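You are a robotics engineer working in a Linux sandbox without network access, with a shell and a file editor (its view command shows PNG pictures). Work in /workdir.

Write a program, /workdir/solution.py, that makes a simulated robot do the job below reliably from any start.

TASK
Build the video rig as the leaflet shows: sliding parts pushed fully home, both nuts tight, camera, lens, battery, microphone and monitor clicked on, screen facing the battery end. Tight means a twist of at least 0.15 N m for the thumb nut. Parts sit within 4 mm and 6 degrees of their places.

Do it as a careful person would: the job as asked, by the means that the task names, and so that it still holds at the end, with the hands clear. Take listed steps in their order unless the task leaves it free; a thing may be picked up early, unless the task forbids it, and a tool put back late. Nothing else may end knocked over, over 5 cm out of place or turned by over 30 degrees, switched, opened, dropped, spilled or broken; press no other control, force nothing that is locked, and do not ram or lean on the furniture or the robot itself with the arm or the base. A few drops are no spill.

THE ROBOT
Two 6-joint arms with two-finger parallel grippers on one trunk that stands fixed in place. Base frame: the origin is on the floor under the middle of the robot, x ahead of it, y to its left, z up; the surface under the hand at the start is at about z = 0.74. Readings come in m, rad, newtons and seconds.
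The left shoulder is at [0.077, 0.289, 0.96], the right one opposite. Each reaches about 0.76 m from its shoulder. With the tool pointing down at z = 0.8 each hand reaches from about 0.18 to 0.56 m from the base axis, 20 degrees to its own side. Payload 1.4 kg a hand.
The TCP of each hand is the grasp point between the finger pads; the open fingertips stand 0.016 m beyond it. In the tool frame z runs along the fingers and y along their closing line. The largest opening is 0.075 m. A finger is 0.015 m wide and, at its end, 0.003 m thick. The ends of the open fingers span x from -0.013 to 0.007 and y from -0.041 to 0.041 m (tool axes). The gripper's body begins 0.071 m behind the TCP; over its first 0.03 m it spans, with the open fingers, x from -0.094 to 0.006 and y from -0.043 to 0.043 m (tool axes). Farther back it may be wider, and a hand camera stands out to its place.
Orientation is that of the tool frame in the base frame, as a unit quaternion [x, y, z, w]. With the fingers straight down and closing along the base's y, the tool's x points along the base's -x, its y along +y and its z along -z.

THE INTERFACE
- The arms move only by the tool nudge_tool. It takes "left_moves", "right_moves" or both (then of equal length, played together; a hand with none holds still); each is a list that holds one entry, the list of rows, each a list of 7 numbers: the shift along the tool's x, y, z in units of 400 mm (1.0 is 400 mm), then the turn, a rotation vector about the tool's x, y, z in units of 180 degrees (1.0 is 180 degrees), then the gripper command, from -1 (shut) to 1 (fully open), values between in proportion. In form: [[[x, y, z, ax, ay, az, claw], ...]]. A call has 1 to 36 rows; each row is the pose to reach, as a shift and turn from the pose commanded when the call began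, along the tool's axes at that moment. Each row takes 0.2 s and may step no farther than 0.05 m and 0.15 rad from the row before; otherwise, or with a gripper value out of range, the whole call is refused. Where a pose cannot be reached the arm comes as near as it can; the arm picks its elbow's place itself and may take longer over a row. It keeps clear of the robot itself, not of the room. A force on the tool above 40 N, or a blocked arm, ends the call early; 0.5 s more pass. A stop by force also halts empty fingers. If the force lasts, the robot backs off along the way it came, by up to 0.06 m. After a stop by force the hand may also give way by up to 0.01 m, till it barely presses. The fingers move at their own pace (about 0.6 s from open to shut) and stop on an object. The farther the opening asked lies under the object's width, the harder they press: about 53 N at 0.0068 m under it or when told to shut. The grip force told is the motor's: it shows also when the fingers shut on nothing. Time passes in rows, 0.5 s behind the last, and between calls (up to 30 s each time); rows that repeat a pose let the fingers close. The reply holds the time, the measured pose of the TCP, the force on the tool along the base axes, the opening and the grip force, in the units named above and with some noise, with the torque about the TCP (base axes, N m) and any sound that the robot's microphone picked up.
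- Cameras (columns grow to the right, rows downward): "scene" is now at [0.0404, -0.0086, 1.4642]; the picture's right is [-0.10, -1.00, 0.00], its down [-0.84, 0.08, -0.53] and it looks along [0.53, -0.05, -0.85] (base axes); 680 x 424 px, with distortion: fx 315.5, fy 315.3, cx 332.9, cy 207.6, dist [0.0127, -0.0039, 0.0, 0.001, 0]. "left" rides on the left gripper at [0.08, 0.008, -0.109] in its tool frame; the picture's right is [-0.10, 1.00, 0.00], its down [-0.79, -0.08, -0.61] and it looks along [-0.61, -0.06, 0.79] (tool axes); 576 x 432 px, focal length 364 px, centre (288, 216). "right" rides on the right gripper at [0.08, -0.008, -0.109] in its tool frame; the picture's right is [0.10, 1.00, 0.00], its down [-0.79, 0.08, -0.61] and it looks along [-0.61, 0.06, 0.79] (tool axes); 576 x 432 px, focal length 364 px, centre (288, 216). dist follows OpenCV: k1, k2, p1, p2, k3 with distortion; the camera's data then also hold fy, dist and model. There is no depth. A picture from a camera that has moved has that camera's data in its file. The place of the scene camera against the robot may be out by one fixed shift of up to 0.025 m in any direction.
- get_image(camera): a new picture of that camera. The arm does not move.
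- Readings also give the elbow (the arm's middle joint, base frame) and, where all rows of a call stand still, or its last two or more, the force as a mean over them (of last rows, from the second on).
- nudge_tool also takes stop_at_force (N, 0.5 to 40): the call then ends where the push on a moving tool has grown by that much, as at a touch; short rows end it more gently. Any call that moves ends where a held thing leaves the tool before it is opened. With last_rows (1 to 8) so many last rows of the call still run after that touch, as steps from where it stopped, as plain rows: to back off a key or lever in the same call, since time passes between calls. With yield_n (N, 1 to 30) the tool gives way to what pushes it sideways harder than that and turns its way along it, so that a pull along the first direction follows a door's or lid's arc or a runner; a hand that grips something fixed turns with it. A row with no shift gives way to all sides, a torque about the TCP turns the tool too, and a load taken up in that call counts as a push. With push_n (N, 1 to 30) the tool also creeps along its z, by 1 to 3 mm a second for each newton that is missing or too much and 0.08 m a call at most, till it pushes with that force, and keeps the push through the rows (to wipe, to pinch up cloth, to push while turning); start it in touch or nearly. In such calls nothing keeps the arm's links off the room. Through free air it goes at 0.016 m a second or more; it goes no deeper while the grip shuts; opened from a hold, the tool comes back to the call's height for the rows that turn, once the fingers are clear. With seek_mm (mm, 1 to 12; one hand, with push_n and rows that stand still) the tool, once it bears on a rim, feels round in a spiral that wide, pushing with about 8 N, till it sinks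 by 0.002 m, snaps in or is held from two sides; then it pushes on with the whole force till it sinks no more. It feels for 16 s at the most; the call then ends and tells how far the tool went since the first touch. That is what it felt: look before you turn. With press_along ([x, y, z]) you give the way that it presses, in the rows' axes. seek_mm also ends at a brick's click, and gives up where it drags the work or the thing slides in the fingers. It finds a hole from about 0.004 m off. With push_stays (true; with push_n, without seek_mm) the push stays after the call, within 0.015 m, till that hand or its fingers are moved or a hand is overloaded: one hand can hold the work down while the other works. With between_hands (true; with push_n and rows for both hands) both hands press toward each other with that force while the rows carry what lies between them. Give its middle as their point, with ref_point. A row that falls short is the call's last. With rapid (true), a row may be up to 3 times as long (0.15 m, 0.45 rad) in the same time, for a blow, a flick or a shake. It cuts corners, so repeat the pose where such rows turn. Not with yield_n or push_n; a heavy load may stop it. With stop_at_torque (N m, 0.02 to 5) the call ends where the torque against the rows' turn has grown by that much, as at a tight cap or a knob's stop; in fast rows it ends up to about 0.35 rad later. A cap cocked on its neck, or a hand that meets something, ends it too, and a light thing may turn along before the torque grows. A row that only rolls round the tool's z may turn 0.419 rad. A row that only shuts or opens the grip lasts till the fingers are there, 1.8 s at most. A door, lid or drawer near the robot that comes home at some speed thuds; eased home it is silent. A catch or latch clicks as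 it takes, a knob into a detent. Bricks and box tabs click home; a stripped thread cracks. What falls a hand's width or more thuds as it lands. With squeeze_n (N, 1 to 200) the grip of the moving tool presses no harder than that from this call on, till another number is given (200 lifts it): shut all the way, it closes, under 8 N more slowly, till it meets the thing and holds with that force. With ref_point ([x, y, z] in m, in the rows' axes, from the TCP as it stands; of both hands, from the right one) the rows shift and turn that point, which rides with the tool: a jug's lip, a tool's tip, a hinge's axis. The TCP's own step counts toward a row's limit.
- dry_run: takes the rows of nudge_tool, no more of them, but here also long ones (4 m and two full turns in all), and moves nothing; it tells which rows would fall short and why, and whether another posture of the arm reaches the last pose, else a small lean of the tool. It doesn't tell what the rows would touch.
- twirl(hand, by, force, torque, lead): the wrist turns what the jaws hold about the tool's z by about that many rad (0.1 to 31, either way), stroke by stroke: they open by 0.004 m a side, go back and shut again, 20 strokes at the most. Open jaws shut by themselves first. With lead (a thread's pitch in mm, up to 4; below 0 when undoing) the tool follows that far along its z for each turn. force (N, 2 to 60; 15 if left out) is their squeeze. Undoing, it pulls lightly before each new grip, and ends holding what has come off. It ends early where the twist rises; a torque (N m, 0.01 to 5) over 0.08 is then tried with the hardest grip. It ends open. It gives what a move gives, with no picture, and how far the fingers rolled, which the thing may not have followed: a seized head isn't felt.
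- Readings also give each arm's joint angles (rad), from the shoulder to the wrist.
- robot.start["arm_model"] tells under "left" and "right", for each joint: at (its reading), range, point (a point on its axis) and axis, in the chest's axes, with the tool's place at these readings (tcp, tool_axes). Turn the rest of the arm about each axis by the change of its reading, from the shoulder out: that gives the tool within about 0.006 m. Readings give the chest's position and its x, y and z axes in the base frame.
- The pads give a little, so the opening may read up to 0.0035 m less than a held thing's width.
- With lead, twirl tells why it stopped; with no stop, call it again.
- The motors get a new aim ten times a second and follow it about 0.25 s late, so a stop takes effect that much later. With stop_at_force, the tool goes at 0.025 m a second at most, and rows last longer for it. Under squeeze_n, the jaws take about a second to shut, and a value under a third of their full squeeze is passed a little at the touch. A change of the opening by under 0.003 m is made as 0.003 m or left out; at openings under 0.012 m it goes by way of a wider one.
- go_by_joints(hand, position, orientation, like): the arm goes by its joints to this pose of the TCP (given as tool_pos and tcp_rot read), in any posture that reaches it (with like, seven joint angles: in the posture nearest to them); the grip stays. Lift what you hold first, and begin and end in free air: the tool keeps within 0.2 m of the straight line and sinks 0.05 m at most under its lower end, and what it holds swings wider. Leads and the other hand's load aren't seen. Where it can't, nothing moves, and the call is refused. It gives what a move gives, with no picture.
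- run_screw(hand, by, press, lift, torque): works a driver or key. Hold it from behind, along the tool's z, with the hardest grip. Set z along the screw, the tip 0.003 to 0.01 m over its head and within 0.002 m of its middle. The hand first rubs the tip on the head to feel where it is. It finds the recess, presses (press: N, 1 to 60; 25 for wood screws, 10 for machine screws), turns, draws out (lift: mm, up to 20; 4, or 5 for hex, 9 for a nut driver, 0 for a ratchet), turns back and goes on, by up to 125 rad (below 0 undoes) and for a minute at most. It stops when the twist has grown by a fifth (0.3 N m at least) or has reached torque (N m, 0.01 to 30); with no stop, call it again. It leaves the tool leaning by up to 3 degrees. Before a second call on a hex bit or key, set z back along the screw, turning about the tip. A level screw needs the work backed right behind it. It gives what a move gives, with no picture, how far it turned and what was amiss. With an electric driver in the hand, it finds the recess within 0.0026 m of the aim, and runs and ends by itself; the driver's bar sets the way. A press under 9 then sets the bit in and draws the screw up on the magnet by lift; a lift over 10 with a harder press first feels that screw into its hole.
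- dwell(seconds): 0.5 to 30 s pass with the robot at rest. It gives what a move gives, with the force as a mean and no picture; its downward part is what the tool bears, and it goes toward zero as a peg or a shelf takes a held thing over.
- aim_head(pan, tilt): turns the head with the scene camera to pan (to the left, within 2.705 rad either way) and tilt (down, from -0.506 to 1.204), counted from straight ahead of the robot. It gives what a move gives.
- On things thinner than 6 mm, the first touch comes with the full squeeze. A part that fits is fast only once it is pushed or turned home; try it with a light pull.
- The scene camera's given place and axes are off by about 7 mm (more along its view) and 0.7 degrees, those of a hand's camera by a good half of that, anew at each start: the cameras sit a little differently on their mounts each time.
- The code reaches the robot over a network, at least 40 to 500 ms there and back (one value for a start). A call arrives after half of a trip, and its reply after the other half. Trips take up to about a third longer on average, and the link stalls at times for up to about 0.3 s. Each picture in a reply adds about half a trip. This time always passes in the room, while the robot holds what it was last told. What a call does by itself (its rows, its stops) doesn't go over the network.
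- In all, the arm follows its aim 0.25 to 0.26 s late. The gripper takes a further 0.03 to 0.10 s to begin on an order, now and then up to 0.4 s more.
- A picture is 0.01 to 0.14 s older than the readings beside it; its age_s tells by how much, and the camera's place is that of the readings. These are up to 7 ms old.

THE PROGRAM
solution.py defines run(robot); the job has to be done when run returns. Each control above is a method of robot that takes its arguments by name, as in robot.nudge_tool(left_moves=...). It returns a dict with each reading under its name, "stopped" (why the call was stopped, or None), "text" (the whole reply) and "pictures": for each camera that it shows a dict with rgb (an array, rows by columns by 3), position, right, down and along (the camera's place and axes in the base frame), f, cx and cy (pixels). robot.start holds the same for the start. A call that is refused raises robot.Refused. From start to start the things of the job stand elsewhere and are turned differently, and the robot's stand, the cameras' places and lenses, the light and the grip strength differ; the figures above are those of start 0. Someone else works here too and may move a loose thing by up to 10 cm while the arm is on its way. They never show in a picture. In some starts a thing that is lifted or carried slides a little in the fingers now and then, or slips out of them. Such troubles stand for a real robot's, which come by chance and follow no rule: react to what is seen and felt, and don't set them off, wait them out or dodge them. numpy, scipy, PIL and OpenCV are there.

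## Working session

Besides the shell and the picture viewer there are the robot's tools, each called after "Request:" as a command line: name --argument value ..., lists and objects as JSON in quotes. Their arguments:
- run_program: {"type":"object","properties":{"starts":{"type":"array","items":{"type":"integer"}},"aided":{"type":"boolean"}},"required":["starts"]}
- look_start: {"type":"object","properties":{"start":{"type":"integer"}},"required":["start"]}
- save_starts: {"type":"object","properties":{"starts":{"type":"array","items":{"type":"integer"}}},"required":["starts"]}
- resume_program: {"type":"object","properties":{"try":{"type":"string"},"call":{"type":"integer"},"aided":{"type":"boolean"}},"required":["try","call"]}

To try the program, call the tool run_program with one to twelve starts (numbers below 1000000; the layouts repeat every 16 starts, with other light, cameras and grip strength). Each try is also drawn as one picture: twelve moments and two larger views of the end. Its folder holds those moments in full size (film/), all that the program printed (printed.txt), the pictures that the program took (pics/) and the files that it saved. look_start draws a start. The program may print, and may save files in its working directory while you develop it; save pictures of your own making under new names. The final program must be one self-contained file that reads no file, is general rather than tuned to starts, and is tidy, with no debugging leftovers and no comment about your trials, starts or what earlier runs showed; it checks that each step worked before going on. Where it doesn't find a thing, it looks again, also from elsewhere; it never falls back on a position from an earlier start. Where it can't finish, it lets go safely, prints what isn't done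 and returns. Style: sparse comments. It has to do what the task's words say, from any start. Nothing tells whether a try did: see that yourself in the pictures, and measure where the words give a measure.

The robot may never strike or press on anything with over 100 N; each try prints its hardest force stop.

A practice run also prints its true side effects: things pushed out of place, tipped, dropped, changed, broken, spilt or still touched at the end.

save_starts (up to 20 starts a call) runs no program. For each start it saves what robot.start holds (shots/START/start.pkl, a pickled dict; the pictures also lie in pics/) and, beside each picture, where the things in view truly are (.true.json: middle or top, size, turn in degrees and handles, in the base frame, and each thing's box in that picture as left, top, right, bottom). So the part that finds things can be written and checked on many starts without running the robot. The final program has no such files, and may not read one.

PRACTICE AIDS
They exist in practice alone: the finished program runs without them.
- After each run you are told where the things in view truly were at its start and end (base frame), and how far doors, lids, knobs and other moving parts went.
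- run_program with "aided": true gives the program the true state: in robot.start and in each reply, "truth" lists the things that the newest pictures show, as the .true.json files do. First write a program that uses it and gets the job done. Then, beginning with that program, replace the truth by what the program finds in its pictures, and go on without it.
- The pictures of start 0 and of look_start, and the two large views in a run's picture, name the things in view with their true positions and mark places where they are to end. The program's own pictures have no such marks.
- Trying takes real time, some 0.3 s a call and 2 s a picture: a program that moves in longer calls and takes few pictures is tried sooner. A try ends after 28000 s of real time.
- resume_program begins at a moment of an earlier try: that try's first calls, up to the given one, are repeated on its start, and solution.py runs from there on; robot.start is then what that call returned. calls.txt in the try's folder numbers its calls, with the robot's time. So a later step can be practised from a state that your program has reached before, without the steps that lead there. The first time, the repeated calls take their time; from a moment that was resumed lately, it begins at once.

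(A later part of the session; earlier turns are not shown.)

```bash
cd /workdir/dev; sed -n 20,60p stub.py; grep -vE "^\S* *(  see|  hold|TEXT|  weight|  grip)" ../tmp/stub9.txt | tail -40 | cut -c1-160; cat build.py
```

```text
        a=w.arms[left_moves is None]; rows=np.array((left_moves or right_moves)[0]); assert np.isfinite(rows).all() and 1<=len(rows)<=36
        P=[np.eye(4)]+[pose(rexp(r[3:6]*PI),r[:3]*0.4) for r in rows]
        for A,B in zip(P,P[1:]):
            d,t=gap(A,B); assert d<=0.05 and t<=0.15,(d,t)
        s.aim[a.side]=s.aim[a.side]@P[-1]; f=sys._getframe(); st=[]
        while f: st.append(f.f_code.co_name); f=f.f_back
        q=a.last if 'move' in st else a.solve(a.goal)[0]; T=a.at(q) if np.isfinite(q).all() else a.tool; q=q-a.error_at(q)
        wd=a.opening
        if wd==0:
            if a.held: wd=a.grasp.width if a.width>0.002 else 0
            else:
                y=np.linspace(-.037,.037,149); pts=apply(T,np.column_stack([0*y-.0015,y,0*y+.0125]))
                ins=np.any([m.distance(apply(inv(M),pts))<0.0002 for m,M in w.bodies()],0)
                wd=(a.grasp.width if 'take_hold' in st else np.ptp(y[ins])) if ins.any() else 0
        stop=None
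        if R.random()<rate: stop='was stopped'; s.aim[a.side]=fk(a.side,q); wd*=R.random()<0.7
        s.rep=dict(s.rep); s.rep[a.side+'_gripper_width']=wd
        return s.reply(a,q,'heard: snap'*('click' in st and 'push' in st),stop)
    def get_image(s,camera):
        a=w.arms[camera=='right']; p=dict(s.start['pictures'][camera]); C=a.tool@a.mount; s.n+=1
        p.update(position=C[:3,3],right=C[:3,0],down=C[:3,1],along=C[:3,2]); v=View(p); v.gain=np.ones(3)
        if R.random()<rate*4: s.hide[R.choice(w.things)]=R.integers(1,4)
        hid=[t for t in s.hide if s.hide[t]>0]
        for t in hid: s.hide[t]-=1
        uv=np.stack(np.meshgrid(np.arange(288)*2+.5,np.arange(216)*2+.5),-1).reshape(-1,2)
        c=v.cast(uv,[(m,inv(C)@M) for m,M in w.bodies(*hid)])[5].reshape(216,288,3)
        p['rgb']=cv2.resize(c.astype(np.uint8),None,fx=2,fy=2); return {'pictures':{camera:p}}
w.robot=r=Stub(w.robot.start)
for a in w.arms: a.robot=r; a.width=0; a.bare=a.view()
kin.STAMP.append(lambda:r.n); t0=time.time()
try:
    w.survey=lambda: None
    try: w.build()
    except Trouble as e: print('STOPPED',e)
    w.withdraw()
except Exception: traceback.print_exc()
print(s,'calls',r.n,'done',len(w.done),'unsure',[x.name for x in w.unsure],round(time.time()-t0))
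367   fitted camera 0.73 0.98 1.00 depth 5.2 of 6.5 [-0.1 -0.3  1.4 -1.6  2.8  0.7]
367 DONE camera
367 lens left 0.0 False 0
378   rig 0.78 0.97 208 [ 0.1 -0.   0.9  2.4 -5.4 -0.3] 1
378   host 0.73 87 [-1.2  0.4  0.8 -0.1 -0.6 -0.4]
381   host 0.76 35 [-0.8 -0.9 -0.5  0.7 -0.1 -0.9]
383   push 5.0 3 [ 5.  -7.   0.5] [ 0. -0. -0.] [-0.3 -0.   0.2]
384   push -5.0 0 [-5.  -7.   0.5] [ 0. -0. -0.] [-0.3 -0.   0.2]
387   push 2.0 2.3 [2. 0. 0.] [ 0. -0. -0.] [-0.3 -0.   0.2]
388   push 5.0 3 [5. 0. 0.] [ 0. -0. -0.] [-0.3 -0.   0.2]
389   push 8.8 2 [8.8 0.  0. ] [ 0. -0. -0.] [-0.3 -0.   0.2]
392   push -12.0 -2 [-12.   0.   0.] [ 0. -0. -0.] [-0.3 -0.   0.2]
392 TROUBLE the right arm was stopped
393   LOST lens [345.4  28.6 825.9] 0
401   found lens [346.7  32.2 770. ] was [345.4  28.6 770. ] [0. 0. 1.]
401 TROUBLE there is no way to take the lens
408   found lens [345.7  35.2 770. ] was [346.7  32.7 770. ] [0. 0. 1.]
408 TROUBLE there is no way to take the lens
415   not found filter [453.  334.  794.9] was [453.  334.  794.9] [0. 0. 1.]
415   found lens [346.4  36.  770. ] was [345.4  35.2 770. ] [0. 0. 1.]
415 TROUBLE there is no way to take the lens
422   not found mic [578.  -41.  754.7] was [578.  -41.  754.7] [ 0.  1. -0.]
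422   found lens [343.9  38.7 770. ] was [346.5  36.3 770. ] [0. 0. 1.]
422 TROUBLE there is no way to take the lens
429   found lens [343.9  39.5 770. ] was [343.9  38.9 770. ] [0. 0. 1.]
429 TROUBLE there is no way to take the lens
436   found lens [345.1  41.7 770. ] was [344.   39.5 770. ] [0. 0. 1.]
436 TROUBLE there is no way to take the lens
443   found lens [342.5  42.  770. ] was [345.1  41.9 770. ] [0. 0. 1.]
443 TROUBLE there is no way to take the lens
452   found lens [341.9  41.5 770. ] was [342.5  42.  770. ] [0. 0. 1.]
452 TROUBLE there is no way to take the lens
459   found lens [340.9  41.8 770. ] was [341.6  41.5 770. ] [0. 0. 1.]
459 TROUBLE there is no way to take the lens
466   found lens [339.6  39.2 770. ] was [341.   41.2 770. ] [0. 0. 1.]
466 TROUBLE there is no way to take the lens
474   found lens [338.2  43.6 770. ] was [339.5  39.2 770. ] [0. 0. 1.]
474 TROUBLE there is no way to take the lens
481   found lens [338.8  44.1 770. ] was [338.2  44.1 770. ] [0. 0. 1.]
481 TROUBLE there is no way to take the lens
from ground import *

# Shifts of the aim across the way, and how wide the part is stirred there.
PECKS = np.array([(0, 0, 4), (0, 0, 8), (0, 4, 8), (0, -4, 8), (0, 0, 8), (4, 0, 8), (-4, 0, 8)]) / 1000


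def vagueness(view, model, M, others, point):
    """The variances of a model's pose at a point that a view like this would leave."""
    e, info, A = Edges(view, model, M, others, 2, 300), np.linalg.inv(spread(0.003, 0.02)), adjoint(shift(*-point))
    if e.n >= 8:
        J = e.offsets(M)[1] / np.sqrt(1 + 0.4 * np.bincount(e.group)[e.group, None])
        info += J.T @ J
    return np.diag(A @ np.linalg.inv(info) @ A.T)


class Fitter(Preparer):
    """Looks at the rig, and gets a held part into its seat there."""

    def rig(self, *without):
        return rig_model(tuple(step for step in STEPS if step in self.done and step not in without))

    def beside_rig(self, view):
        return self.bodies(*(t for t in self.things if self.base in (t, t.carrier)), view=view)

    def find(self, thing, views, last=None):
        """With parts on it, the base is looked for as the rig, and only around its last spot."""
        if thing is not self.base or not self.done:
            return super().find(thing, views, last)
        model, matches = self.rig(), []
        for view, (x, y, yaw) in itertools.product(views[-3:], RNG.normal(size=(30, 3)) * [0.04, 0.04, 0.2]):
            M = inv(view.pose) @ last.M @ pose(rz(yaw), (x, y, 0))
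            matches.append(Match(view, model, M, doubt(view, model, M, 0.012, 0.1), self.bodies(view=view)))
        best = max(matches, key=lambda m: m.quality * min(m.shown, 0.6))
        if best.quality * min(best.shown, 0.6) > 0.16:
            self.lay(thing, best.place)
        return thing.known

    def vantage(self, arm, step, T):
        """A tool pose near T from which the rig shows well past the hand and its load."""
        thing = arm.held
        held, load, found = [(thing.model, inv(arm.mount) @ thing.offset)], skin_balls(thing.model, thing.offset), []
        for move in itertools.product((-0.12, -0.06, 0, 0.06, 0.12), (-0.1, -0.05, 0, 0.05, 0.1), (0.01, 0.05)):
            q, room = arm.solve(shift(*move) @ T)
            if room > 0.02 and self.clearance(arm, q, self.bodies(thing), load=load) > 0.012:
                M = inv(arm.at(q) @ arm.mount) @ self.base.M
                variances = vagueness(arm.glance, self.rig(), M, held, step.mouth)
                found.append((variances @ [1, 1, 1, 0.01, 0.01, 0.01] + 5e-5 * np.dot(move, move), move))
        return shift(*min(found, default=(0, 0.01 * Z))[1]) @ T

    def overlook(self, thing, step):
        """Takes an empty hand to where it sees well how deep a part sits on the rig."""
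        B, point, found = self.base.M, apply(thing.offset, thing.model.centre), []
        for arm in self.arms:
            poses = [pose(rexp(RNG.normal(size=3) * 0.25) @ rz(RNG.uniform(-PI, PI)) @ DOWN, thing.centre)
                     @ shift(*RNG.uniform((-0.07, -0.08, -0.2), (0.07, 0.08, -0.07))) for _ in range(150)]
            qs, room = arm.solve(poses)
            for q in qs[room > 0.06][:30]:
                if self.clearance(arm, q, self.bodies(), FULL) > 0.022:
                    M = inv(arm.at(q) @ arm.mount) @ B
                    rig, part = (self.rig(step), M), (thing.model, M @ thing.offset)
                    variances = (vagueness(arm.bare, *rig, [part], point)
                                 + vagueness(arm.bare, *part, [rig], thing.model.centre))
                    found.append((variances[:3] @ np.abs(step.way) * (1 + 0.5 * arm.parked), arm, q))
        if not found:
            raise Trouble(f'no hand can look at the {step.name}')
        _, arm, q = min(found, key=lambda f: f[0])
        dbg('  overlook', arm.side, round(np.sqrt(_) * 1000, 2), len(found))
        arm.opening = 0
        self.travel(arm, arm.at(q), True)
        return arm

    def see_rig(self, view, model, parts=()):
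        """The rig's match in this view, or None. The parts are on the rig, but not in its model."""
        M = inv(view.pose) @ self.base.M
        others, matches = [(t.model, M @ t.offset) for t in parts] + self.beside_rig(view), []
        for slide, spin in ((0.003, 0.025), (0.012, 0.1)):
            matches.append(Match(view, model, M, doubt(view, model, M, slide, spin), others))
            if matches[-1].score > 0.45:
                break
        match = max(matches, key=lambda m: m.score - 0.08 * matches.index(m))
        dbg('  rig', f'{match.score:.2f} {match.colours:.2f}', match.n, twist_between(M, match.M) * 1000, len(matches)); parts or shot(view, [(model, match.M)] + others)
        if match.score < 0.28 or match.colours < 0.5:
            return None
        if np.trace(match.cov[3:, 3:]) < 0.015 ** 2:
            self.lay(self.base, match.place)
            self.base.carrier.add(match)
            adjust(self.arms, self.spots)
            self.site = self.base.M
        return match

    def see_host(self, view, step, B):
        """The rig's pose as the part that takes the new one shows it, given that it is close to B."""
        host, rest = (rig_model(tuple(s for s in self.done if (s.name == step.host) == k), (step.host == 'base') == k)
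                      for k in (True, False))
        M, A = inv(view.pose) @ B, adjoint(shift(*step.mouth))
        others = [(rest, M)] * bool(rest) + self.beside_rig(view)
        fit = Fit(view, host, M, A @ spread(0.001, 0.004) @ A.T, others)
        dbg('  host', f'{fit.score:.2f}', fit.n, twist_between(M @ shift(*step.mouth), fit.M @ shift(*step.mouth)) * 1000); shot(view, [(host, fit.M)] + others)
        return view.pose @ fit.M

    def see_fitted(self, arm, thing, step):
        """Measures how deep a part sits on the rig. Returns the rig's pose as this hand sees it, or None."""
        view, model = arm.view(), self.rig(step)
        rig = self.see_rig(view, model, [thing])
        M = rig.M if rig else inv(view.pose) @ self.base.M
        A, way = adjoint(inv(thing.offset)), np.r_[step.way, 0, 0, 0] * (0.01 if step.depth > 0.03 else 0.005)
        cov = rig.cov if rig else doubt(view, model, M, 0.003, 0.02)
        cov = A @ cov @ A.T + spread(0.0007, 0.008) + np.outer(way, way)
        part = Match(view, thing.model, M @ thing.offset, cov, [(model, M)] + self.beside_rig(view))
        twist = twist_between(M @ thing.offset, part.M)
        depth = self.depth(thing, step, self.base.M) + np.linalg.norm(way) * way @ np.linalg.solve(cov, twist)
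        dbg('  fitted', step.name, f'{part.score:.2f} {part.colours:.2f} {part.shown:.2f} depth {depth * 1000:.1f} of {step.depth * 1000}', twist * 1000); shot(view, [(model, M), (thing.model, part.M)])
        if part.score * part.colours < 0.25:
            return None
        thing.ride(self.base, step.at(min(depth, step.depth + 0.002)))
        return part.place @ inv(thing.offset)

    def depth(self, thing, step, B):
        """How far the part's leading point is past the mouth of its seat."""
        return (apply(inv(B) @ thing.M, step.lead) - step.mouth) @ step.way

    def poise(self, arm, step, B, aside=np.zeros(3), within=0.0007):
        offset = arm.held.offset
        arm.settle(B @ shift(*aside) @ step.at(-0.005) @ inv(offset), within, apply(offset, step.lead))

    def push(self, arm, thing, step, B, depth, force, aside=np.zeros(3), rows=4, wiggle=0.5, stir=0.0):
        """Aims the part at a depth with a force on top, stirs it so wide, and tells how deep it is then."""
        M, lead = B @ shift(*aside) @ step.at(depth) @ shift(*step.lead), thing.offset @ shift(*step.lead)
        axes, poses = np.array([Y, np.cross(step.way, Y), step.way]), []
        for k, p in enumerate(spiral(stir)):
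            rock = np.linalg.norm(p) * np.array([2.5 * np.sin(1.7 * k), 2.5 * np.cos(1.7 * k), 5 * np.sin(1.25 * k)])
            poses.append(M @ pose(rexp(rock @ axes), p @ axes) @ inv(lead))
        # The filter holds the matte box home while it goes in.
        load = force * step.way + 4 * X * (step.name == 'filter' and force > 0 and depth > 0.01)
        arm.lean(M @ inv(lead), B[:3, :3] @ load, lead[:3, 3], rows, wiggle, poses)
        dbg('  push', round(depth * 1000, 1), force, (apply(inv(B) @ thing.M, step.lead) - step.mouth) * 1000, rlog((inv(B) @ thing.M)[:3, :3]) * 1000, arm.force @ B[:3, :3])
        return self.depth(thing, step, B) - FLEX * force

    def peck(self, arm, step, B, aside, stir):
        """Brings the part up to the mouth of its seat, pushes lightly, and tells how deep it gets."""
        arm.slide(B @ shift(*aside) @ step.at(0.002) @ inv(arm.held.offset), shake=True)
        if stir:
            depth = np.clip(self.depth(arm.held, step, B), 0, 0.002)
            self.push(arm, arm.held, step, B, depth, 2.3, aside, 3, stir=stir)
        return self.push(arm, arm.held, step, B, 0.005, 3, aside, 6)

    def threads(self, arm, step, B):
        """Gives the nut a first turn, and tells whether it withstands a light pull then."""
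        thing, B = arm.held, B @ shift(*(apply(inv(B) @ arm.held.M, step.lead) - step.mouth) * [1, 1, 0])
        arm.slide(B @ step.at(0.005) @ step.twist @ inv(thing.offset), 0.028)
        thing.offset = thing.offset @ inv(step.twist)
        before = self.push(arm, thing, step, B, 0.002, 1)
        if before - self.push(arm, thing, step, B, before - 0.002, -3) < 0.0012:
            return True
        thing.offset = thing.offset @ step.twist
        arm.slide(B @ step.at(-0.005) @ inv(thing.offset), 0.028)
        return False

    def enter(self, arm, step, anchor):
        thing = arm.held
        sight = unit(step.mouth - (step.at(0) @ inv(thing.offset) @ arm.mount)[:3, 3])
        hand = placed(step.at(0) @ inv(thing.offset), hand_shape(arm.side, round(1000 * arm.width)))
        side = max(pm(unit(np.cross(step.way, sight))),
                   key=lambda s: body_distance(hand, [(self.rig(), shift(*-0.007 * s))]))
        rim = (X * np.sign(side[0] + 1e-9) if step.name == 'filter' else side) * (0.006 if step.name == 'nut' else 0.007)
        for attempt, (u, v, stir) in enumerate(PECKS):
            if attempt % 4 == 0:
                self.poise(arm, step, anchor, rim, 0.0012)
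                view = arm.view()
                self.check_hold(arm, view)
                B = self.see_host(view, step, anchor)
                # A touch on the rim tells how far the picture misjudges the distance.
                likely, error = 3 * sight * (sight @ step.way) + step.way, self.peck(arm, step, B, rim, 0)
                B = B @ shift(*likely * np.clip(error, -0.004, 0.003) / (likely @ step.way))
                B = B @ shift(*step.way * min(error + 0.004, 0))
                self.push(arm, thing, step, B, -0.005, 0, rim, 3, 0)
            aside = u * side + v * np.cross(step.way, side)
            self.poise(arm, step, B, aside)
            depth = self.peck(arm, step, B, aside, stir)
            if 0.0008 < depth < step.caught:
                depth = self.push(arm, thing, step, B, 0.005, 6, rows=2, stir=0.004)
            if depth > step.caught and (step.name != 'nut' or self.threads(arm, step, B)):
                return B
            self.push(arm, thing, step, B, -0.005, 0, aside, 3, 0)
        raise Trouble(f'the {step.name} does not go on')

    def drive(self, arm, thing, step, B, depth):
        """Slides the part on to this depth, harder and with some rocking where it lags. Tells how deep it gets."""
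        reached, force, stuck = self.depth(thing, step, B), 2, False
        while reached < depth - 0.002 and force <= min(step.force, 12):
            aim, before = min(reached + 0.02, depth), reached
            reached = self.push(arm, thing, step, B, aim, force, rows=int((aim - reached) / 0.003) + 2,
                                stir=0.003 * (stuck and reached < depth - 0.005))
            stuck = reached < before + 0.003
            force += 2 * (stuck or reached < aim - 0.008)
        return reached

    def bring(self, arm, step):
        thing = arm.held
        thing.offset, arm.seat, arm.origin = (M @ inv(arm.grasp.turn) for M in (thing.offset, arm.seat, arm.origin))
        self.travel(arm, self.vantage(arm, step, self.base.M @ step.at(-0.012) @ inv(thing.offset)), True)
        view = arm.view()
        self.check_hold(arm, view)
        rig = self.see_rig(view, self.rig())
        if not rig:
            raise Missing(self.base)
        hand = placed(step.at(step.held) @ inv(thing.offset), hand_shape(arm.side, round(1000 * arm.width)))
        if body_distance(hand, [(self.rig(), np.eye(4))]) < -0.0015:
            raise Trouble(f'the {step.name} has slid in the fingers')
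        B = self.see_host(view, step, rig.place)
        self.travel(arm, B @ step.at(-0.012) @ inv(thing.offset))
        return B
```

```bash
cd /workdir/dev; cp ../tmp/built.py ../solution.py; df -h /workdir | tail -1; free -m
```

```text
/dev/vda        252G   11G   71G  13% /
               total        used        free      shared  buff/cache   available
Mem:            3984         374        3454          13         405        3609
Swap:              0           0           0
```

Request:
run_program --starts '[92,93,94,95,96,97,98,99,100,105,106,107]'

```text
start 92: the program ran to its end; ended at 2753 s after 1187 calls; force stops 0; side effects: none; picture: runs/045_start92/film.png
truly, at the start (base frame, m): rig base middle [0.492, -0.105, 0.769], turned -45.0 degrees; support rod middle [0.25, 0.216, 0.759], turned -174.0 degrees; support rod middle [0.3, 0.221, 0.759], turned -174.0 degrees; focus unit middle [0.435, 0.245, 0.774], turned -144.0 degrees; matte box middle [0.418, 0.092, 0.794], turned 165.0 degrees; filter frame middle [0.47, 0.384, 0.795], turned -66.0 degrees; top plate middle [0.519, -0.282, 0.749], turned 8.0 degrees; box camera middle [0.357, -0.334, 0.769], turned 99.0 degrees; camera lens middle [0.291, -0.031, 0.77], turned 154.0 degrees; rig battery middle [0.323, -0.477, 0.756], turned 174.0 degrees; thumb nut middle [0.25, -0.173, 0.748], turned -13.0 degrees; thumb nut middle [0.41, -0.449, 0.748], turned -156.0 degrees; camera microphone middle [0.538, -0.534, 0.755], turned 44.0 degrees; camera monitor middle [0.49, -0.385, 0.752], turned -111.0 degrees; lens rest middle [0.294, -0.028, 0.746], turned -115.0 degrees; rod rest middle [0.275, 0.218, 0.749], turned -84.0 degrees
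truly, at the end (base frame, m): rig base middle [0.401, -0.088, 0.769], turned -102.0 degrees; support rod middle [0.453, 0.016, 0.771], turned -106.0 degrees; support rod middle [0.394, 0.028, 0.771], turned -98.0 degrees; focus unit middle [0.405, 0.004, 0.792], turned -102.0 degrees; matte box middle [0.436, 0.081, 0.811], turned -102.0 degrees; filter frame middle [0.434, 0.069, 0.837], turned -102.0 degrees; top plate middle [0.407, -0.057, 0.866], turned -102.0 degrees; box camera middle [0.407, -0.057, 0.831], turned -102.0 degrees; camera lens middle [0.424, 0.02, 0.827], turned 168.0 degrees; rig battery middle [0.392, -0.13, 0.817], turned -102.0 degrees; camera microphone middle [0.423, 0.019, 0.891], turned -103.0 degrees; camera monitor middle [0.392, -0.123, 0.9], turned -102.0 degrees; rod rest middle [0.275, 0.218, 0.749], turned -84.0 degrees; filter rest middle [0.47, 0.384, 0.755], turned -66.0 degrees
The rig is built.

start 93: the program ran to its end; ended at 2521 s after 1063 calls; force stops 0; side effects: none; picture: runs/045_start93/film.png
truly, at the start (base frame, m): rig base middle [0.43, 0.081, 0.769], turned 23.0 degrees; support rod middle [0.296, 0.298, 0.759], turned -178.0 degrees; support rod middle [0.346, 0.3, 0.759], turned -178.0 degrees; focus unit middle [0.473, 0.343, 0.774], turned -115.0 degrees; matte box middle [0.599, 0.439, 0.794], turned -32.0 degrees; filter frame middle [0.429, 0.461, 0.795], turned -95.0 degrees; top plate middle [0.52, -0.275, 0.749], turned -1.0 degrees; box camera middle [0.273, -0.41, 0.769], turned 175.0 degrees; camera lens middle [0.273, 0.137, 0.77], turned 171.0 degrees; rig battery middle [0.382, -0.366, 0.756], turned 173.0 degrees; thumb nut middle [0.561, 0.044, 0.748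], turned -102.0 degrees; thumb nut middle [0.236, -0.094, 0.748], turned 140.0 degrees; camera microphone middle [0.584, -0.085, 0.755], turned 117.0 degrees; camera monitor middle [0.624, -0.416, 0.752], turned -173.0 degrees; filter rest middle [0.429, 0.461, 0.755], turned -95.0 degrees; rod rest middle [0.321, 0.299, 0.749], turned -88.0 degrees
truly, at the end (base frame, m): rig base middle [0.401, 0.047, 0.769], turned 50.0 degrees; support rod middle [0.351, -0.059, 0.771], turned 55.0 degrees; support rod middle [0.306, -0.02, 0.771], turned 55.0 degrees; focus unit middle [0.353, -0.033, 0.792], turned 50.0 degrees; matte box middle [0.29, -0.086, 0.811], turned 50.0 degrees; filter frame middle [0.298, -0.076, 0.837], turned -130.0 degrees; top plate middle [0.38, 0.022, 0.866], turned 50.0 degrees; box camera middle [0.38, 0.022, 0.831], turned 50.0 degrees; camera lens middle [0.33, -0.038, 0.827], turned -40.0 degrees; rig battery middle [0.428, 0.08, 0.817], turned -130.0 degrees; thumb nut middle [0.396, 0.042, 0.874], turned 173.0 degrees; thumb nut middle [0.364, 0.003, 0.874], turned 126.0 degrees; camera microphone middle [0.33, -0.038, 0.891], turned 50.0 degrees; camera monitor middle [0.624, -0.416, 0.752], turned -173.0 degrees; filter rest middle [0.429, 0.46, 0.755], turned -95.0 degrees; rod rest middle [0.321, 0.299, 0.749], turned -88.0 degrees
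Stopped: there is no way to take the monitor.
Not done: monitor

start 94: the program ran to its end; ended at 2762 s after 1128 calls; force stops 0; side effects: none; picture: runs/045_start94/film.png
truly, at the start (base frame, m): rig base middle [0.387, 0.085, 0.769], turned -89.0 degrees; support rod middle [0.213, 0.307, 0.759], turned 173.0 degrees; support rod middle [0.263, 0.301, 0.759], turned 173.0 degrees; focus unit middle [0.464, 0.247, 0.774], turned 106.0 degrees; matte box middle [0.533, 0.127, 0.794], turned -159.0 degrees; filter frame middle [0.418, 0.384, 0.795], turned -77.0 degrees; top plate middle [0.536, -0.036, 0.749], turned -82.0 degrees; box camera middle [0.308, -0.418, 0.769], turned 48.0 degrees; camera lens middle [0.194, 0.047, 0.77], turned -179.0 degrees; rig battery middle [0.285, -0.065, 0.756], turned -161.0 degrees; thumb nut middle [0.203, -0.278, 0.748], turned -25.0 degrees; thumb nut middle [0.245, -0.186, 0.748], turned -15.0 degrees; camera microphone middle [0.416, -0.194, 0.755], turned 39.0 degrees; camera monitor middle [0.283, -0.265, 0.752], turned 2.0 degrees; lens rest middle [0.196, 0.051, 0.746], turned -89.0 degrees; rod rest middle [0.238, 0.304, 0.749], turned -97.0 degrees
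truly, at the end (base frame, m): rig base middle [0.34, 0.006, 0.769], turned -109.0 degrees; support rod middle [0.35, 0.122, 0.771], turned -111.0 degrees; support rod middle [0.406, 0.102, 0.771], turned -105.0 degrees; focus unit middle [0.357, 0.096, 0.792], turned -109.0 degrees; matte box middle [0.398, 0.168, 0.811], turned -109.0 degrees; filter frame middle [0.394, 0.158, 0.837], turned -109.0 degrees; top plate middle [0.351, 0.036, 0.866], turned -109.0 degrees; box camera middle [0.351, 0.036, 0.831], turned -110.0 degrees; camera lens middle [0.378, 0.11, 0.827], turned 160.0 degrees; camera microphone middle [0.376, 0.11, 0.891], turned -109.0 degrees; rod rest middle [0.238, 0.304, 0.749], turned -97.0 degrees; filter rest middle [0.418, 0.384, 0.755], turned -77.0 degrees
The rig is built.

start 95: the program ran to its end; ended at 2585 s after 1102 calls; force stops 0; side effects: none; picture: runs/045_start95/film.png
truly, at the start (base frame, m): rig base middle [0.445, 0.122, 0.769], turned 162.0 degrees; support rod middle [0.241, 0.459, 0.759], turned -173.0 degrees; support rod middle [0.291, 0.464, 0.759], turned -173.0 degrees; focus unit middle [0.414, 0.335, 0.774], turned -40.0 degrees; matte box middle [0.555, 0.33, 0.794], turned -171.0 degrees; filter frame middle [0.417, 0.459, 0.795], turned -125.0 degrees; top plate middle [0.412, -0.238, 0.749], turned 179.0 degrees; box camera middle [0.217, -0.305, 0.769], turned 95.0 degrees; camera lens middle [0.274, 0.11, 0.77], turned -150.0 degrees; rig battery middle [0.255, -0.135, 0.756], turned -57.0 degrees; thumb nut middle [0.51, -0.026, 0.748], turned 169.0 degrees; camera microphone middle [0.366, -0.381, 0.755], turned -106.0 degrees; camera monitor middle [0.537, -0.096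, 0.752], turned -93.0 degrees; rod rest middle [0.266, 0.461, 0.749], turned -83.0 degrees; filter rest middle [0.417, 0.459, 0.755], turned -125.0 degrees; lens rest middle [0.274, 0.114, 0.746], turned -60.0 degrees
truly, at the end (base frame, m): rig base middle [0.364, -0.005, 0.769], turned -122.0 degrees; support rod middle [0.449, 0.075, 0.771], turned -123.0 degrees; focus unit middle [0.4, 0.08, 0.792], turned -122.0 degrees; matte box middle [0.456, 0.142, 0.811], turned -122.0 degrees; filter frame middle [0.448, 0.131, 0.837], turned -122.0 degrees; top plate middle [0.381, 0.023, 0.866], turned -122.0 degrees; box camera middle [0.381, 0.023, 0.831], turned -122.0 degrees; camera lens middle [0.423, 0.089, 0.827], turned 148.0 degrees; rig battery middle [0.342, -0.041, 0.817], turned -122.0 degrees; camera microphone middle [0.422, 0.089, 0.891], turned -122.0 degrees; camera monitor middle [0.346, -0.035, 0.9], turned -122.0 degrees; filter rest middle [0.416, 0.458, 0.755], turned -126.0 degrees
The rig is built.

start 96: the program ran to its end; ended at 804 s after 434 calls; force stops 0; side effects: none; picture: runs/045_start96/film.png
truly, at the start (base frame, m): rig base middle [0.541, 0.092, 0.769], turned -150.0 degrees; support rod middle [0.411, 0.327, 0.759], turned 162.0 degrees; support rod middle [0.459, 0.312, 0.759], turned 162.0 degrees; focus unit middle [0.622, 0.274, 0.774], turned -104.0 degrees; matte box middle [0.588, 0.398, 0.794], turned -81.0 degrees; filter frame middle [0.669, 0.473, 0.795], turned -90.0 degrees; top plate middle [0.655, -0.251, 0.749], turned 36.0 degrees; box camera middle [0.356, -0.018, 0.769], turned 102.0 degrees; camera lens middle [0.366, 0.14, 0.77], turned -179.0 degrees; rig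 battery middle [0.457, -0.438, 0.756], turned 93.0 degrees; thumb nut middle [0.365, -0.353, 0.748], turned -66.0 degrees; thumb nut middle [0.66, -0.045, 0.748], turned -89.0 degrees; camera microphone middle [0.463, -0.151, 0.755], turned -177.0 degrees; camera monitor middle [0.626, -0.456, 0.752], turned 35.0 degrees; rod rest middle [0.435, 0.319, 0.749], turned -108.0 degrees; lens rest middle [0.367, 0.144, 0.746], turned -88.0 degrees
truly, at the end (base frame, m): rig base middle [0.44, -0.097, 0.769], turned -63.0 degrees; support rod middle [0.411, 0.327, 0.759], turned 162.0 degrees; support rod middle [0.459, 0.312, 0.759], turned 162.0 degrees; focus unit middle [0.622, 0.274, 0.774], turned -104.0 degrees; matte box middle [0.588, 0.398, 0.794], turned -81.0 degrees; filter frame middle [0.669, 0.473, 0.795], turned -90.0 degrees; top plate middle [0.655, -0.251, 0.749], turned 36.0 degrees; box camera middle [0.413, -0.27, 0.785], turned -1.0 degrees; camera lens middle [0.428, 0.51, 0.764], turned -90.0 degrees; rig battery middle [0.457, -0.438, 0.756], turned 93.0 degrees; thumb nut middle [0.365, -0.353, 0.748], turned -66.0 degrees; thumb nut middle [0.423, -0.359, 0.748], turned -123.0 degrees; camera microphone middle [0.516, -0.346, 0.755], turned 112.0 degrees; camera monitor middle [0.626, -0.456, 0.752], turned 35.0 degrees; rod rest middle [0.435, 0.319, 0.749], turned -108.0 degrees
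Stopped: there is no way to take the rod.
Not done: rod, rod, focus, camera, lens, matte, battery, filter, plate, nut, nut, mic, monitor

start 97: the program ran to its end; ended at 2800 s after 1236 calls; force stops 0; side effects: none; picture: runs/045_start97/film.png
truly, at the start (base frame, m): rig base middle [0.358, -0.113, 0.769], turned 98.0 degrees; support rod middle [0.189, 0.262, 0.759], turned -179.0 degrees; support rod middle [0.239, 0.262, 0.759], turned -179.0 degrees; focus unit middle [0.394, 0.102, 0.774], turned -24.0 degrees; matte box middle [0.499, 0.137, 0.794], turned -26.0 degrees; filter frame middle [0.399, 0.359, 0.795], turned -96.0 degrees; top plate middle [0.514, -0.177, 0.749], turned -121.0 degrees; box camera middle [0.349, -0.407, 0.769], turned 2.0 degrees; camera lens middle [0.231, 0.055, 0.77], turned 168.0 degrees; rig battery middle [0.479, -0.363, 0.756], turned 160.0 degrees; thumb nut middle [0.418, 0.273, 0.748], turned 108.0 degrees; thumb nut middle [0.192, -0.419, 0.748], turned 37.0 degrees; camera monitor middle [0.291, -0.282, 0.752], turned 163.0 degrees; filter rest middle [0.399, 0.359, 0.755], turned -96.0 degrees; rod rest middle [0.214, 0.262, 0.749], turned -89.0 degrees; lens rest middle [0.234, 0.059, 0.746], turned -101.0 degrees
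truly, at the end (base frame, m): rig base middle [0.349, -0.104, 0.769], turned -103.0 degrees; support rod middle [0.344, 0.012, 0.771], turned -102.0 degrees; support rod middle [0.403, -0.001, 0.771], turned -101.0 degrees; focus unit middle [0.354, -0.012, 0.792], turned -103.0 degrees; matte box middle [0.386, 0.064, 0.811], turned -103.0 degrees; filter frame middle [0.383, 0.054, 0.837], turned -103.0 degrees; top plate middle [0.356, -0.072, 0.866], turned -103.0 degrees; box camera middle [0.356, -0.072, 0.831], turned -103.0 degrees; camera lens middle [0.374, 0.004, 0.827], turned 167.0 degrees; rig battery middle [0.34, -0.145, 0.817], turned -103.0 degrees; thumb nut middle [0.362, -0.048, 0.874], turned -159.0 degrees; thumb nut middle [0.35, -0.097, 0.874], turned -84.0 degrees; camera microphone middle [0.372, 0.004, 0.891], turned -103.0 degrees; camera monitor middle [0.341, -0.138, 0.9], turned -103.0 degrees; filter rest middle [0.399, 0.359, 0.755], turned -96.0 degrees; rod rest middle [0.211, 0.262, 0.749], turned -87.0 degrees
The rig is built.

start 98: the program ran to its end; ended at 3234 s after 1231 calls; force stops 0; side effects: none; picture: runs/045_start98/film.png
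truly, at the start (base frame, m): rig base middle [0.49, 0.093, 0.769], turned -130.0 degrees; support rod middle [0.275, 0.323, 0.759], turned -155.0 degrees; support rod middle [0.32, 0.344, 0.759], turned -155.0 degrees; focus unit middle [0.449, 0.269, 0.774], turned -91.0 degrees; matte box middle [0.595, 0.301, 0.794], turned 150.0 degrees; filter frame middle [0.44, 0.43, 0.795], turned -118.0 degrees; top plate middle [0.676, -0.383, 0.749], turned 118.0 degrees; box camera middle [0.402, -0.247, 0.769], turned -26.0 degrees; camera lens middle [0.29, -0.008, 0.77], turned -172.0 degrees; rig battery middle [0.271, -0.273, 0.756], turned -86.0 degrees; camera microphone middle [0.319, -0.437, 0.755], turned 170.0 degrees; camera monitor middle [0.377, -0.124, 0.752], turned 9.0 degrees; rod rest middle [0.298, 0.334, 0.749], turned -65.0 degrees; filter rest middle [0.44, 0.43, 0.755], turned -118.0 degrees; lens rest middle [0.291, -0.004, 0.746], turned -82.0 degrees
truly, at the end (base frame, m): rig base middle [0.402, -0.075, 0.769], turned -101.0 degrees; support rod middle [0.453, 0.029, 0.771], turned -103.0 degrees; support rod middle [0.394, 0.041, 0.771], turned -97.0 degrees; focus unit middle [0.405, 0.017, 0.792], turned -101.0 degrees; matte box middle [0.435, 0.094, 0.811], turned -101.0 degrees; filter frame middle [0.432, 0.083, 0.837], turned -101.0 degrees; top plate middle [0.408, -0.043, 0.866], turned -101.0 degrees; box camera middle [0.408, -0.043, 0.831], turned -101.0 degrees; camera lens middle [0.424, 0.033, 0.827], turned 169.0 degrees; rig battery middle [0.394, -0.117, 0.817], turned 79.0 degrees; camera microphone middle [0.423, 0.033, 0.891], turned -102.0 degrees; camera monitor middle [0.395, -0.11, 0.9], turned -101.0 degrees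; rod rest middle [0.298, 0.334, 0.749], turned -65.0 degrees; filter rest middle [0.44, 0.429, 0.755], turned -117.0 degrees
The rig is built.

start 99: the program ran to its end; ended at 2905 s after 1160 calls; force stops 0; side effects: none; picture: runs/045_start99/film.png
truly, at the start (base frame, m): rig base middle [0.435, 0.081, 0.769], turned 74.0 degrees; support rod middle [0.335, 0.45, 0.759], turned 150.0 degrees; support rod middle [0.378, 0.426, 0.759], turned 150.0 degrees; focus unit middle [0.583, 0.056, 0.774], turned 172.0 degrees; matte box middle [0.569, 0.339, 0.794], turned -78.0 degrees; filter frame middle [0.505, 0.494, 0.795], turned -60.0 degrees; top plate middle [0.4, -0.187, 0.749], turned -93.0 degrees; box camera middle [0.283, -0.02, 0.769], turned 174.0 degrees; camera lens middle [0.267, 0.161, 0.77], turned -168.0 degrees; rig battery middle [0.272, -0.252, 0.756], turned -134.0 degrees; thumb nut middle [0.607, 0.229, 0.748], turned 142.0 degrees; thumb nut middle [0.458, 0.254, 0.748], turned 97.0 degrees; camera microphone middle [0.658, -0.128, 0.755], turned -3.0 degrees; camera monitor middle [0.521, -0.258, 0.752], turned 139.0 degrees; rod rest middle [0.356, 0.438, 0.749], turned -120.0 degrees; filter rest middle [0.505, 0.494, 0.755], turned -60.0 degrees
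truly, at the end (base frame, m): rig base middle [0.403, 0.08, 0.769], turned 51.0 degrees; support rod middle [0.309, 0.011, 0.771], turned 50.0 degrees; support rod middle [0.356, -0.027, 0.771], turned 49.0 degrees; focus unit middle [0.357, 0.0, 0.792], turned 51.0 degrees; matte box middle [0.295, -0.054, 0.811], turned 51.0 degrees; filter frame middle [0.302, -0.046, 0.837], turned -129.0 degrees; top plate middle [0.383, 0.055, 0.866], turned 51.0 degrees; box camera middle [0.383, 0.055, 0.831], turned 51.0 degrees; camera lens middle [0.334, -0.006, 0.827], turned 141.0 degrees; rig battery middle [0.43, 0.113, 0.817], turned -129.0 degrees; thumb nut middle [0.398, 0.074, 0.874], turned -115.0 degrees; thumb nut middle [0.367, 0.035, 0.874], turned -89.0 degrees; camera microphone middle [0.334, -0.005, 0.891], turned 52.0 degrees; camera monitor middle [0.425, 0.108, 0.9], turned 51.0 degrees; rod rest middle [0.356, 0.438, 0.749], turned -119.0 degrees; filter rest middle [0.505, 0.494, 0.755], turned -60.0 degrees
The rig is built.

start 100: the program ran to its end; ended at 2603 s after 1071 calls; force stops 0; side effects: none; picture: runs/045_start100/film.png
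truly, at the start (base frame, m): rig base middle [0.379, 0.08, 0.769], turned -85.0 degrees; support rod middle [0.238, 0.434, 0.759], turned 155.0 degrees; support rod middle [0.284, 0.413, 0.759], turned 155.0 degrees; focus unit middle [0.463, 0.334, 0.774], turned 43.0 degrees; top plate middle [0.557, -0.323, 0.749], turned 98.0 degrees; box camera middle [0.292, -0.359, 0.769], turned -19.0 degrees; camera lens middle [0.236, 0.152, 0.77], turned 151.0 degrees; rig battery middle [0.409, -0.087, 0.756], turned 19.0 degrees; thumb nut middle [0.271, -0.077, 0.748], turned 29.0 degrees; thumb nut middle [0.23, 0.034, 0.748], turned -156.0 degrees; camera microphone middle [0.284, -0.245, 0.755], turned 0.0 degrees; camera monitor middle [0.644, -0.128, 0.752], turned -172.0 degrees; lens rest middle [0.24, 0.155, 0.746], turned -119.0 degrees; rod rest middle [0.261, 0.424, 0.749], turned -115.0 degrees
truly, at the end (base frame, m): rig base middle [0.383, 0.002, 0.769], turned -89.0 degrees; support rod middle [0.411, 0.115, 0.771], turned -90.0 degrees; support rod middle [0.351, 0.114, 0.771], turned -91.0 degrees; focus unit middle [0.367, 0.093, 0.792], turned -89.0 degrees; matte box middle [0.38, 0.175, 0.811], turned -89.0 degrees; filter frame middle [0.381, 0.163, 0.837], turned -89.0 degrees; top plate middle [0.382, 0.034, 0.866], turned -90.0 degrees; box camera middle [0.382, 0.035, 0.831], turned -89.0 degrees; camera lens middle [0.382, 0.113, 0.827], turned 1.0 degrees; rig battery middle [0.383, -0.04, 0.817], turned 91.0 degrees; thumb nut middle [0.382, 0.06, 0.874], turned 31.0 degrees; thumb nut middle [0.383, 0.01, 0.874], turned 172.0 degrees; camera microphone middle [0.382, 0.112, 0.891], turned -90.0 degrees; camera monitor middle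 [0.383, -0.034, 0.9], turned -90.0 degrees; rod rest middle [0.261, 0.424, 0.749], turned -115.0 degrees; filter rest middle [0.509, 0.584, 0.755], turned -80.0 degrees
The rig is built.

start 105: the program ran to its end; ended at 2693 s after 1111 calls; force stops 0; side effects: none; picture: runs/045_start105/film.png
truly, at the start (base frame, m): rig base middle [0.409, -0.037, 0.769], turned -111.0 degrees; support rod middle [0.309, 0.387, 0.759], turned -160.0 degrees; support rod middle [0.356, 0.404, 0.759], turned -160.0 degrees; focus unit middle [0.492, 0.134, 0.774], turned 129.0 degrees; matte box middle [0.699, 0.367, 0.794], turned -152.0 degrees; filter frame middle [0.453, 0.334, 0.795], turned -80.0 degrees; top plate middle [0.501, -0.251, 0.749], turned 178.0 degrees; box camera middle [0.274, -0.262, 0.769], turned 60.0 degrees; camera lens middle [0.365, 0.131, 0.77], turned 173.0 degrees; rig battery middle [0.516, -0.419, 0.756], turned -120.0 degrees; thumb nut middle [0.358, 0.239, 0.748], turned 160.0 degrees; thumb nut middle [0.586, -0.191, 0.748], turned 83.0 degrees; camera microphone middle [0.578, -0.041, 0.755], turned -100.0 degrees; camera monitor middle [0.408, -0.374, 0.752], turned 21.0 degrees; rod rest middle [0.332, 0.395, 0.749], turned -70.0 degrees; filter rest middle [0.453, 0.334, 0.755], turned -80.0 degrees
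truly, at the end (base frame, m): rig base middle [0.423, -0.071, 0.769], turned -65.0 degrees; support rod middle [0.349, 0.018, 0.771], turned -62.0 degrees; support rod middle [0.403, 0.044, 0.771], turned -69.0 degrees; focus unit middle [0.372, 0.006, 0.792], turned -65.0 degrees; matte box middle [0.351, 0.086, 0.811], turned -65.0 degrees; filter frame middle [0.356, 0.076, 0.837], turned 115.0 degrees; top plate middle [0.41, -0.041, 0.866], turned -65.0 degrees; box camera middle [0.409, -0.042, 0.831], turned -65.0 degrees; camera lens middle [0.377, 0.029, 0.827], turned -155.0 degrees; camera microphone middle [0.378, 0.029, 0.891], turned -66.0 degrees; camera monitor middle [0.438, -0.103, 0.9], turned -65.0 degrees; rod rest middle [0.332, 0.395, 0.749], turned -70.0 degrees; filter rest middle [0.453, 0.334, 0.755], turned -80.0 degrees
The rig is built.

start 106: the program ran to its end; ended at 2826 s after 1172 calls; force stops 0; side effects: none; picture: runs/045_start106/film.png
truly, at the start (base frame, m): rig base middle [0.377, -0.079, 0.769], turned 19.0 degrees; support rod middle [0.355, 0.291, 0.759], turned -179.0 degrees; support rod middle [0.405, 0.291, 0.759], turned -179.0 degrees; focus unit middle [0.592, 0.191, 0.774], turned -177.0 degrees; matte box middle [0.509, 0.29, 0.794], turned 5.0 degrees; filter frame middle [0.437, 0.467, 0.795], turned -76.0 degrees; top plate middle [0.311, -0.283, 0.749], turned 68.0 degrees; box camera middle [0.5, -0.244, 0.769], turned 96.0 degrees; camera lens middle [0.392, 0.119, 0.77], turned 175.0 degrees; rig battery middle [0.577, -0.388, 0.756], turned 61.0 degrees; thumb nut middle [0.58, 0.069, 0.748], turned 98.0 degrees; thumb nut middle [0.596, 0.016, 0.748], turned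 120.0 degrees; camera microphone middle [0.59, -0.157, 0.755], turned -94.0 degrees; camera monitor middle [0.341, -0.475, 0.752], turned 138.0 degrees; rod rest middle [0.38, 0.291, 0.749], turned -89.0 degrees; filter rest middle [0.437, 0.467, 0.755], turned -76.0 degrees
truly, at the end (base frame, m): rig base middle [0.396, -0.103, 0.769], turned -49.0 degrees; support rod middle [0.344, 0.002, 0.771], turned -51.0 degrees; support rod middle [0.299, -0.038, 0.771], turned -50.0 degrees; focus unit middle [0.325, -0.044, 0.792], turned -49.0 degrees; matte box middle [0.282, 0.027, 0.811], turned -49.0 degrees; filter frame middle [0.29, 0.019, 0.837], turned 131.0 degrees; top plate middle [0.374, -0.079, 0.866], turned -49.0 degrees; box camera middle [0.375, -0.078, 0.831], turned -49.0 degrees; camera lens middle [0.323, -0.019, 0.827], turned -139.0 degrees; rig battery middle [0.424, -0.135, 0.817], turned 131.0 degrees; thumb nut middle [0.358, -0.059, 0.874], turned -121.0 degrees; thumb nut middle [0.391, -0.097, 0.874], turned 0.0 degrees; camera microphone middle [0.323, -0.02, 0.891], turned -49.0 degrees; camera monitor middle [0.418, -0.13, 0.9], turned -49.0 degrees; filter rest middle [0.437, 0.467, 0.755], turned -76.0 degrees; rod rest middle [0.38, 0.291, 0.749], turned -89.0 degrees
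The rig is built.

start 107: the program ran to its end; ended at 2977 s after 1198 calls; force stops 0; side effects: none; picture: runs/045_start107/film.png
truly, at the start (base frame, m): rig base middle [0.3, -0.111, 0.769], turned 76.0 degrees; support rod middle [0.221, 0.311, 0.759], turned 169.0 degrees; support rod middle [0.27, 0.302, 0.759], turned 169.0 degrees; focus unit middle [0.481, 0.134, 0.774], turned 103.0 degrees; matte box middle [0.645, 0.269, 0.794], turned 164.0 degrees; filter frame middle [0.506, 0.434, 0.795], turned -58.0 degrees; top plate middle [0.449, -0.464, 0.749], turned 157.0 degrees; box camera middle [0.25, -0.27, 0.784], turned -90.0 degrees; camera lens middle [0.252, 0.109, 0.77], turned 142.0 degrees; rig battery middle [0.452, -0.313, 0.756], turned 66.0 degrees; thumb nut middle [0.388, 0.024, 0.748], turned -110.0 degrees; thumb nut middle [0.188, -0.366, 0.748], turned -173.0 degrees; camera microphone middle [0.49, -0.115, 0.755], turned 94.0 degrees; camera monitor middle [0.256, -0.396, 0.752], turned 34.0 degrees; rod rest middle [0.245, 0.306, 0.749], turned -101.0 degrees; filter rest middle [0.506, 0.434, 0.755], turned -58.0 degrees
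truly, at the end (base frame, m): rig base middle [0.349, -0.085, 0.769], turned -122.0 degrees; support rod middle [0.433, -0.005, 0.771], turned -122.0 degrees; support rod middle [0.382, 0.026, 0.771], turned -122.0 degrees; focus unit middle [0.384, 0.0, 0.792], turned -122.0 degrees; matte box middle [0.439, 0.062, 0.811], turned -122.0 degrees; filter frame middle [0.431, 0.051, 0.837], turned -122.0 degrees; top plate middle [0.365, -0.057, 0.866], turned -121.0 degrees; box camera middle [0.366, -0.058, 0.831], turned -122.0 degrees; camera lens middle [0.407, 0.009, 0.827], turned 148.0 degrees; rig battery middle [0.326, -0.122, 0.817], turned -122.0 degrees; thumb nut middle [0.379, -0.036, 0.874], turned -116.0 degrees; thumb nut middle [0.352, -0.079, 0.874], turned 108.0 degrees; camera microphone middle [0.405, 0.009, 0.891], turned -122.0 degrees; camera monitor middle [0.33, -0.116, 0.9], turned -121.0 degrees; rod rest middle [0.247, 0.306, 0.749], turned -101.0 degrees; filter rest middle [0.506, 0.434, 0.755], turned -58.0 degrees
The rig is built.
```

```bash
cd /workdir/runs; ls 045_start93 | head; echo; grep -vE "^\S* *(  hold|TEXT|  weight|  drag|  push|  stroke)" 045_start93/log.txt | tail -45 | cut -c1-170; echo ======; grep -vE "^\S* *(  hold|TEXT|  weight|  drag|  push|  stroke|  see|  down)" 045_start96/log.txt | tail -70 | cut -c1-170
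```

```text
calls.txt
film
film.png
log.txt
ov000.jpg
ov001.jpg
ov002.jpg
ov003.jpg
ov004.jpg
ov005.jpg

950   host 0.86 154 [ 0.7 -0.4 -0.   0.9  2.4 -2. ]
950     [ov73]
976   rig 0.59 0.84 451 [-1.1  0.7  1.1  3.7  4.3  2.4] 1
976   fitted mic 0.78 0.98 0.97 depth 10.2 of 8.8 [ 0.7  0.1 -1.4 -0.5 21.5 -5.5]
976     [ov74]
976 DONE 2329.3 mic
976 TROUBLE there is no way to take the monitor
983   found monitor [ 624.9 -423.9  752.5] was [ 625.7 -421.   752.5] [ 1.   0.  -0.1]
983 TROUBLE there is no way to take the monitor
990   found monitor [ 626.7 -420.8  752.5] was [ 624.8 -423.6  752.5] [ 1.   0.  -0.1]
990 TROUBLE there is no way to take the monitor
997   found monitor [ 626.9 -418.8  752.5] was [ 626.7 -420.7  752.5] [ 1.   0.  -0.1]
997 TROUBLE there is no way to take the monitor
1005   found monitor [ 626.5 -421.1  752.5] was [ 626.9 -418.7  752.5] [ 1.   0.  -0.1]
1005 TROUBLE there is no way to take the monitor
1012   found monitor [ 626.3 -418.9  752.5] was [ 626.5 -421.1  752.5] [ 1.   0.  -0.1]
1012 TROUBLE there is no way to take the monitor
1019   found monitor [ 625.3 -420.7  752.5] was [ 626.2 -418.7  752.5] [ 1.   0.  -0.1]
1019 TROUBLE there is no way to take the monitor
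1026   found monitor [ 626.7 -419.9  752.5] was [ 625.1 -420.4  752.5] [ 1.   0.  -0.1]
1026 TROUBLE there is no way to take the monitor
1033   found monitor [ 626.5 -418.   752.5] was [ 626.8 -419.8  752.5] [ 1.   0.  -0.1]
1033 TROUBLE there is no way to take the monitor
1040   found monitor [ 626.1 -418.7  752.5] was [ 626.6 -417.8  752.5] [ 1.   0.  -0.1]
1040 TROUBLE there is no way to take the monitor
1047   found monitor [ 625.5 -423.5  752.5] was [ 626.2 -418.6  752.5] [ 1.   0.  -0.1]
1047 TROUBLE there is no way to take the monitor
1054   found monitor [ 627.2 -419.7  752.5] was [ 625.5 -423.5  752.5] [ 1.   0.  -0.1]
1054 TROUBLE there is no way to take the monitor
1061   found monitor [ 627.6 -418.4  752.5] was [ 627.3 -419.7  752.5] [ 1.   0.  -0.1]
1061 TROUBLE there is no way to take the monitor
1061 Traceback (most recent call last):
  File "solution.py", line 2908, in run
    builder.build()
    ~~~~~~~~~~~~~^^
  File "solution.py", line 2893, in build
    self.persist(self.advance)
    ~~~~~~~~~~~~^^^^^^^^^^^^^^
  File "solution.py", line 2859, in persist
    if action():
       ~~~~~~^^
  File "solution.py", line 2805, in advance
    raise Trouble(f'there is no way to take the {thing.name}')
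<run_path>.Trouble: there is no way to take the monitor

======
85     [ov2]
92   grip camera 69.9 70.0 [-0.1  0.7 -1.1]
104 site 17.0 inf [ 543.   89. -150.] [440. -80. -60.] []
104 nut right 1.8 [ 430. -365.  740.] 45
107     [ov3]
111   grip nut 19.6 22.0 [-1.   0.2 -0.9]
122     [ov4]
122 site 17.0 inf [ 543.   89. -150.] [440. -80. -60.] []
130   grip base 12.0 10.6 [-0.6  0.1 -1.3]
142 site 16.4 inf [ 522.   56. -133.] [440. -80. -60.] []
153   grip base 12.0 10.6 [-1.9 -0.3 -0.7]
165 site 15.8 inf [ 505.   22. -116.] [440. -80. -60.] []
177   grip base 12.0 10.6 [-0.9 -0.3 -0.8]
191 site 15.2 inf [488. -11. -98.] [440. -80. -60.] []
198   grip base 12.0 10.6 [ 0.2 -0.5 -0.9]
211 site 14.6 inf [468. -43. -80.] [440. -80. -60.] []
219   grip base 12.0 10.6 [-0.1  0.2 -0.1]
232 site 14.2 inf [459. -60. -71.] [440. -80. -60.] []
240   grip base 12.0 10.6 [ 0.3 -0.3 -0.2]
250 site 15.2 inf [447. -78. -63.] [ 440. -100.  -60.] []
256   grip base 12.0 10.6 [ 0.3  0.9 -0.8]
266 site 16.3 19.5 [444. -98. -62.] [ 420. -100.  -80.] []
272   grip base 12.0 10.6 [ 0.5  0.7 -0.3]
283 site 17.3 inf [ 419. -104.  -80.] [ 420. -100.  -80.] []
290   grip base 12.0 10.6 [0.5 0.  1.1]
304 site 18.4 inf [422. -97. -79.] [440. -80. -60.] []
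310   grip base 12.0 10.6 [ 0.5 -0.2  1.2]
328 site 19.3 inf [447. -85. -60.] [ 440. -100.  -60.] []
334   grip base 12.0 10.6 [0.2 0.1 1.1]
346 site 19.0 19.0 [ 442. -101.  -63.] [ 442. -101.  -63.] []
346 DONE 619.9 room
346 TROUBLE there is no way to take the rod
354   found rod [460.1 310.2 759.1] was [460.1 307.2 759.1] [0. 0. 1.]
354 TROUBLE there is no way to take the rod
361   found rod [462.  309.4 759.1] was [460.1 310.2 759.1] [0. 0. 1.]
361 TROUBLE there is no way to take the rod
368   found rod [461.3 310.  759.1] was [462.  309.4 759.1] [0. 0. 1.]
368 TROUBLE there is no way to take the rod
375   found rod [460.1 309.4 759.1] was [461.3 309.9 759.1] [0. 0. 1.]
375 TROUBLE there is no way to take the rod
382   found rod [460.1 310.2 759.1] was [460.2 309.4 759.1] [0. 0. 1.]
382 TROUBLE there is no way to take the rod
389   found rod [460.8 309.9 759.1] was [460.1 310.2 759.1] [0. 0. 1.]
389 TROUBLE there is no way to take the rod
396   found rod [459.7 309.3 759.1] was [460.8 309.9 759.1] [0. 0. 1.]
396 TROUBLE there is no way to take the rod
403   found rod [460.8 308.4 759.1] was [459.6 309.3 759.1] [0. 0. 1.]
403 TROUBLE there is no way to take the rod
410   found rod [461.5 309.1 759.1] was [460.9 308.3 759.1] [0. 0. 1.]
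410 TROUBLE there is no way to take the rod
417   found rod [461.3 310.5 759.1] was [461.5 309.1 759.1] [0. 0. 1.]
417 TROUBLE there is no way to take the rod
424   found rod [459.4 311.3 759.1] was [461.3 310.5 759.1] [0. 0. 1.]
424 TROUBLE there is no way to take the rod
432   found rod [458.8 308.4 759.1] was [459.3 311.2 759.1] [0. 0. 1.]
432 TROUBLE there is no way to take the rod
432 Traceback (most recent call last):
  File "solution.py", line 2908, in run
    builder.build()
    ~~~~~~~~~~~~~^^
  File "solution.py", line 2893, in build
    self.persist(self.advance)
    ~~~~~~~~~~~~^^^^^^^^^^^^^^
  File "solution.py", line 2859, in persist
    if action():
       ~~~~~~^^
  File "solution.py", line 2805, in advance
    raise Trouble(f'there is no way to take the {thing.name}')
<run_path>.Trouble: there is no way to take the rod
```

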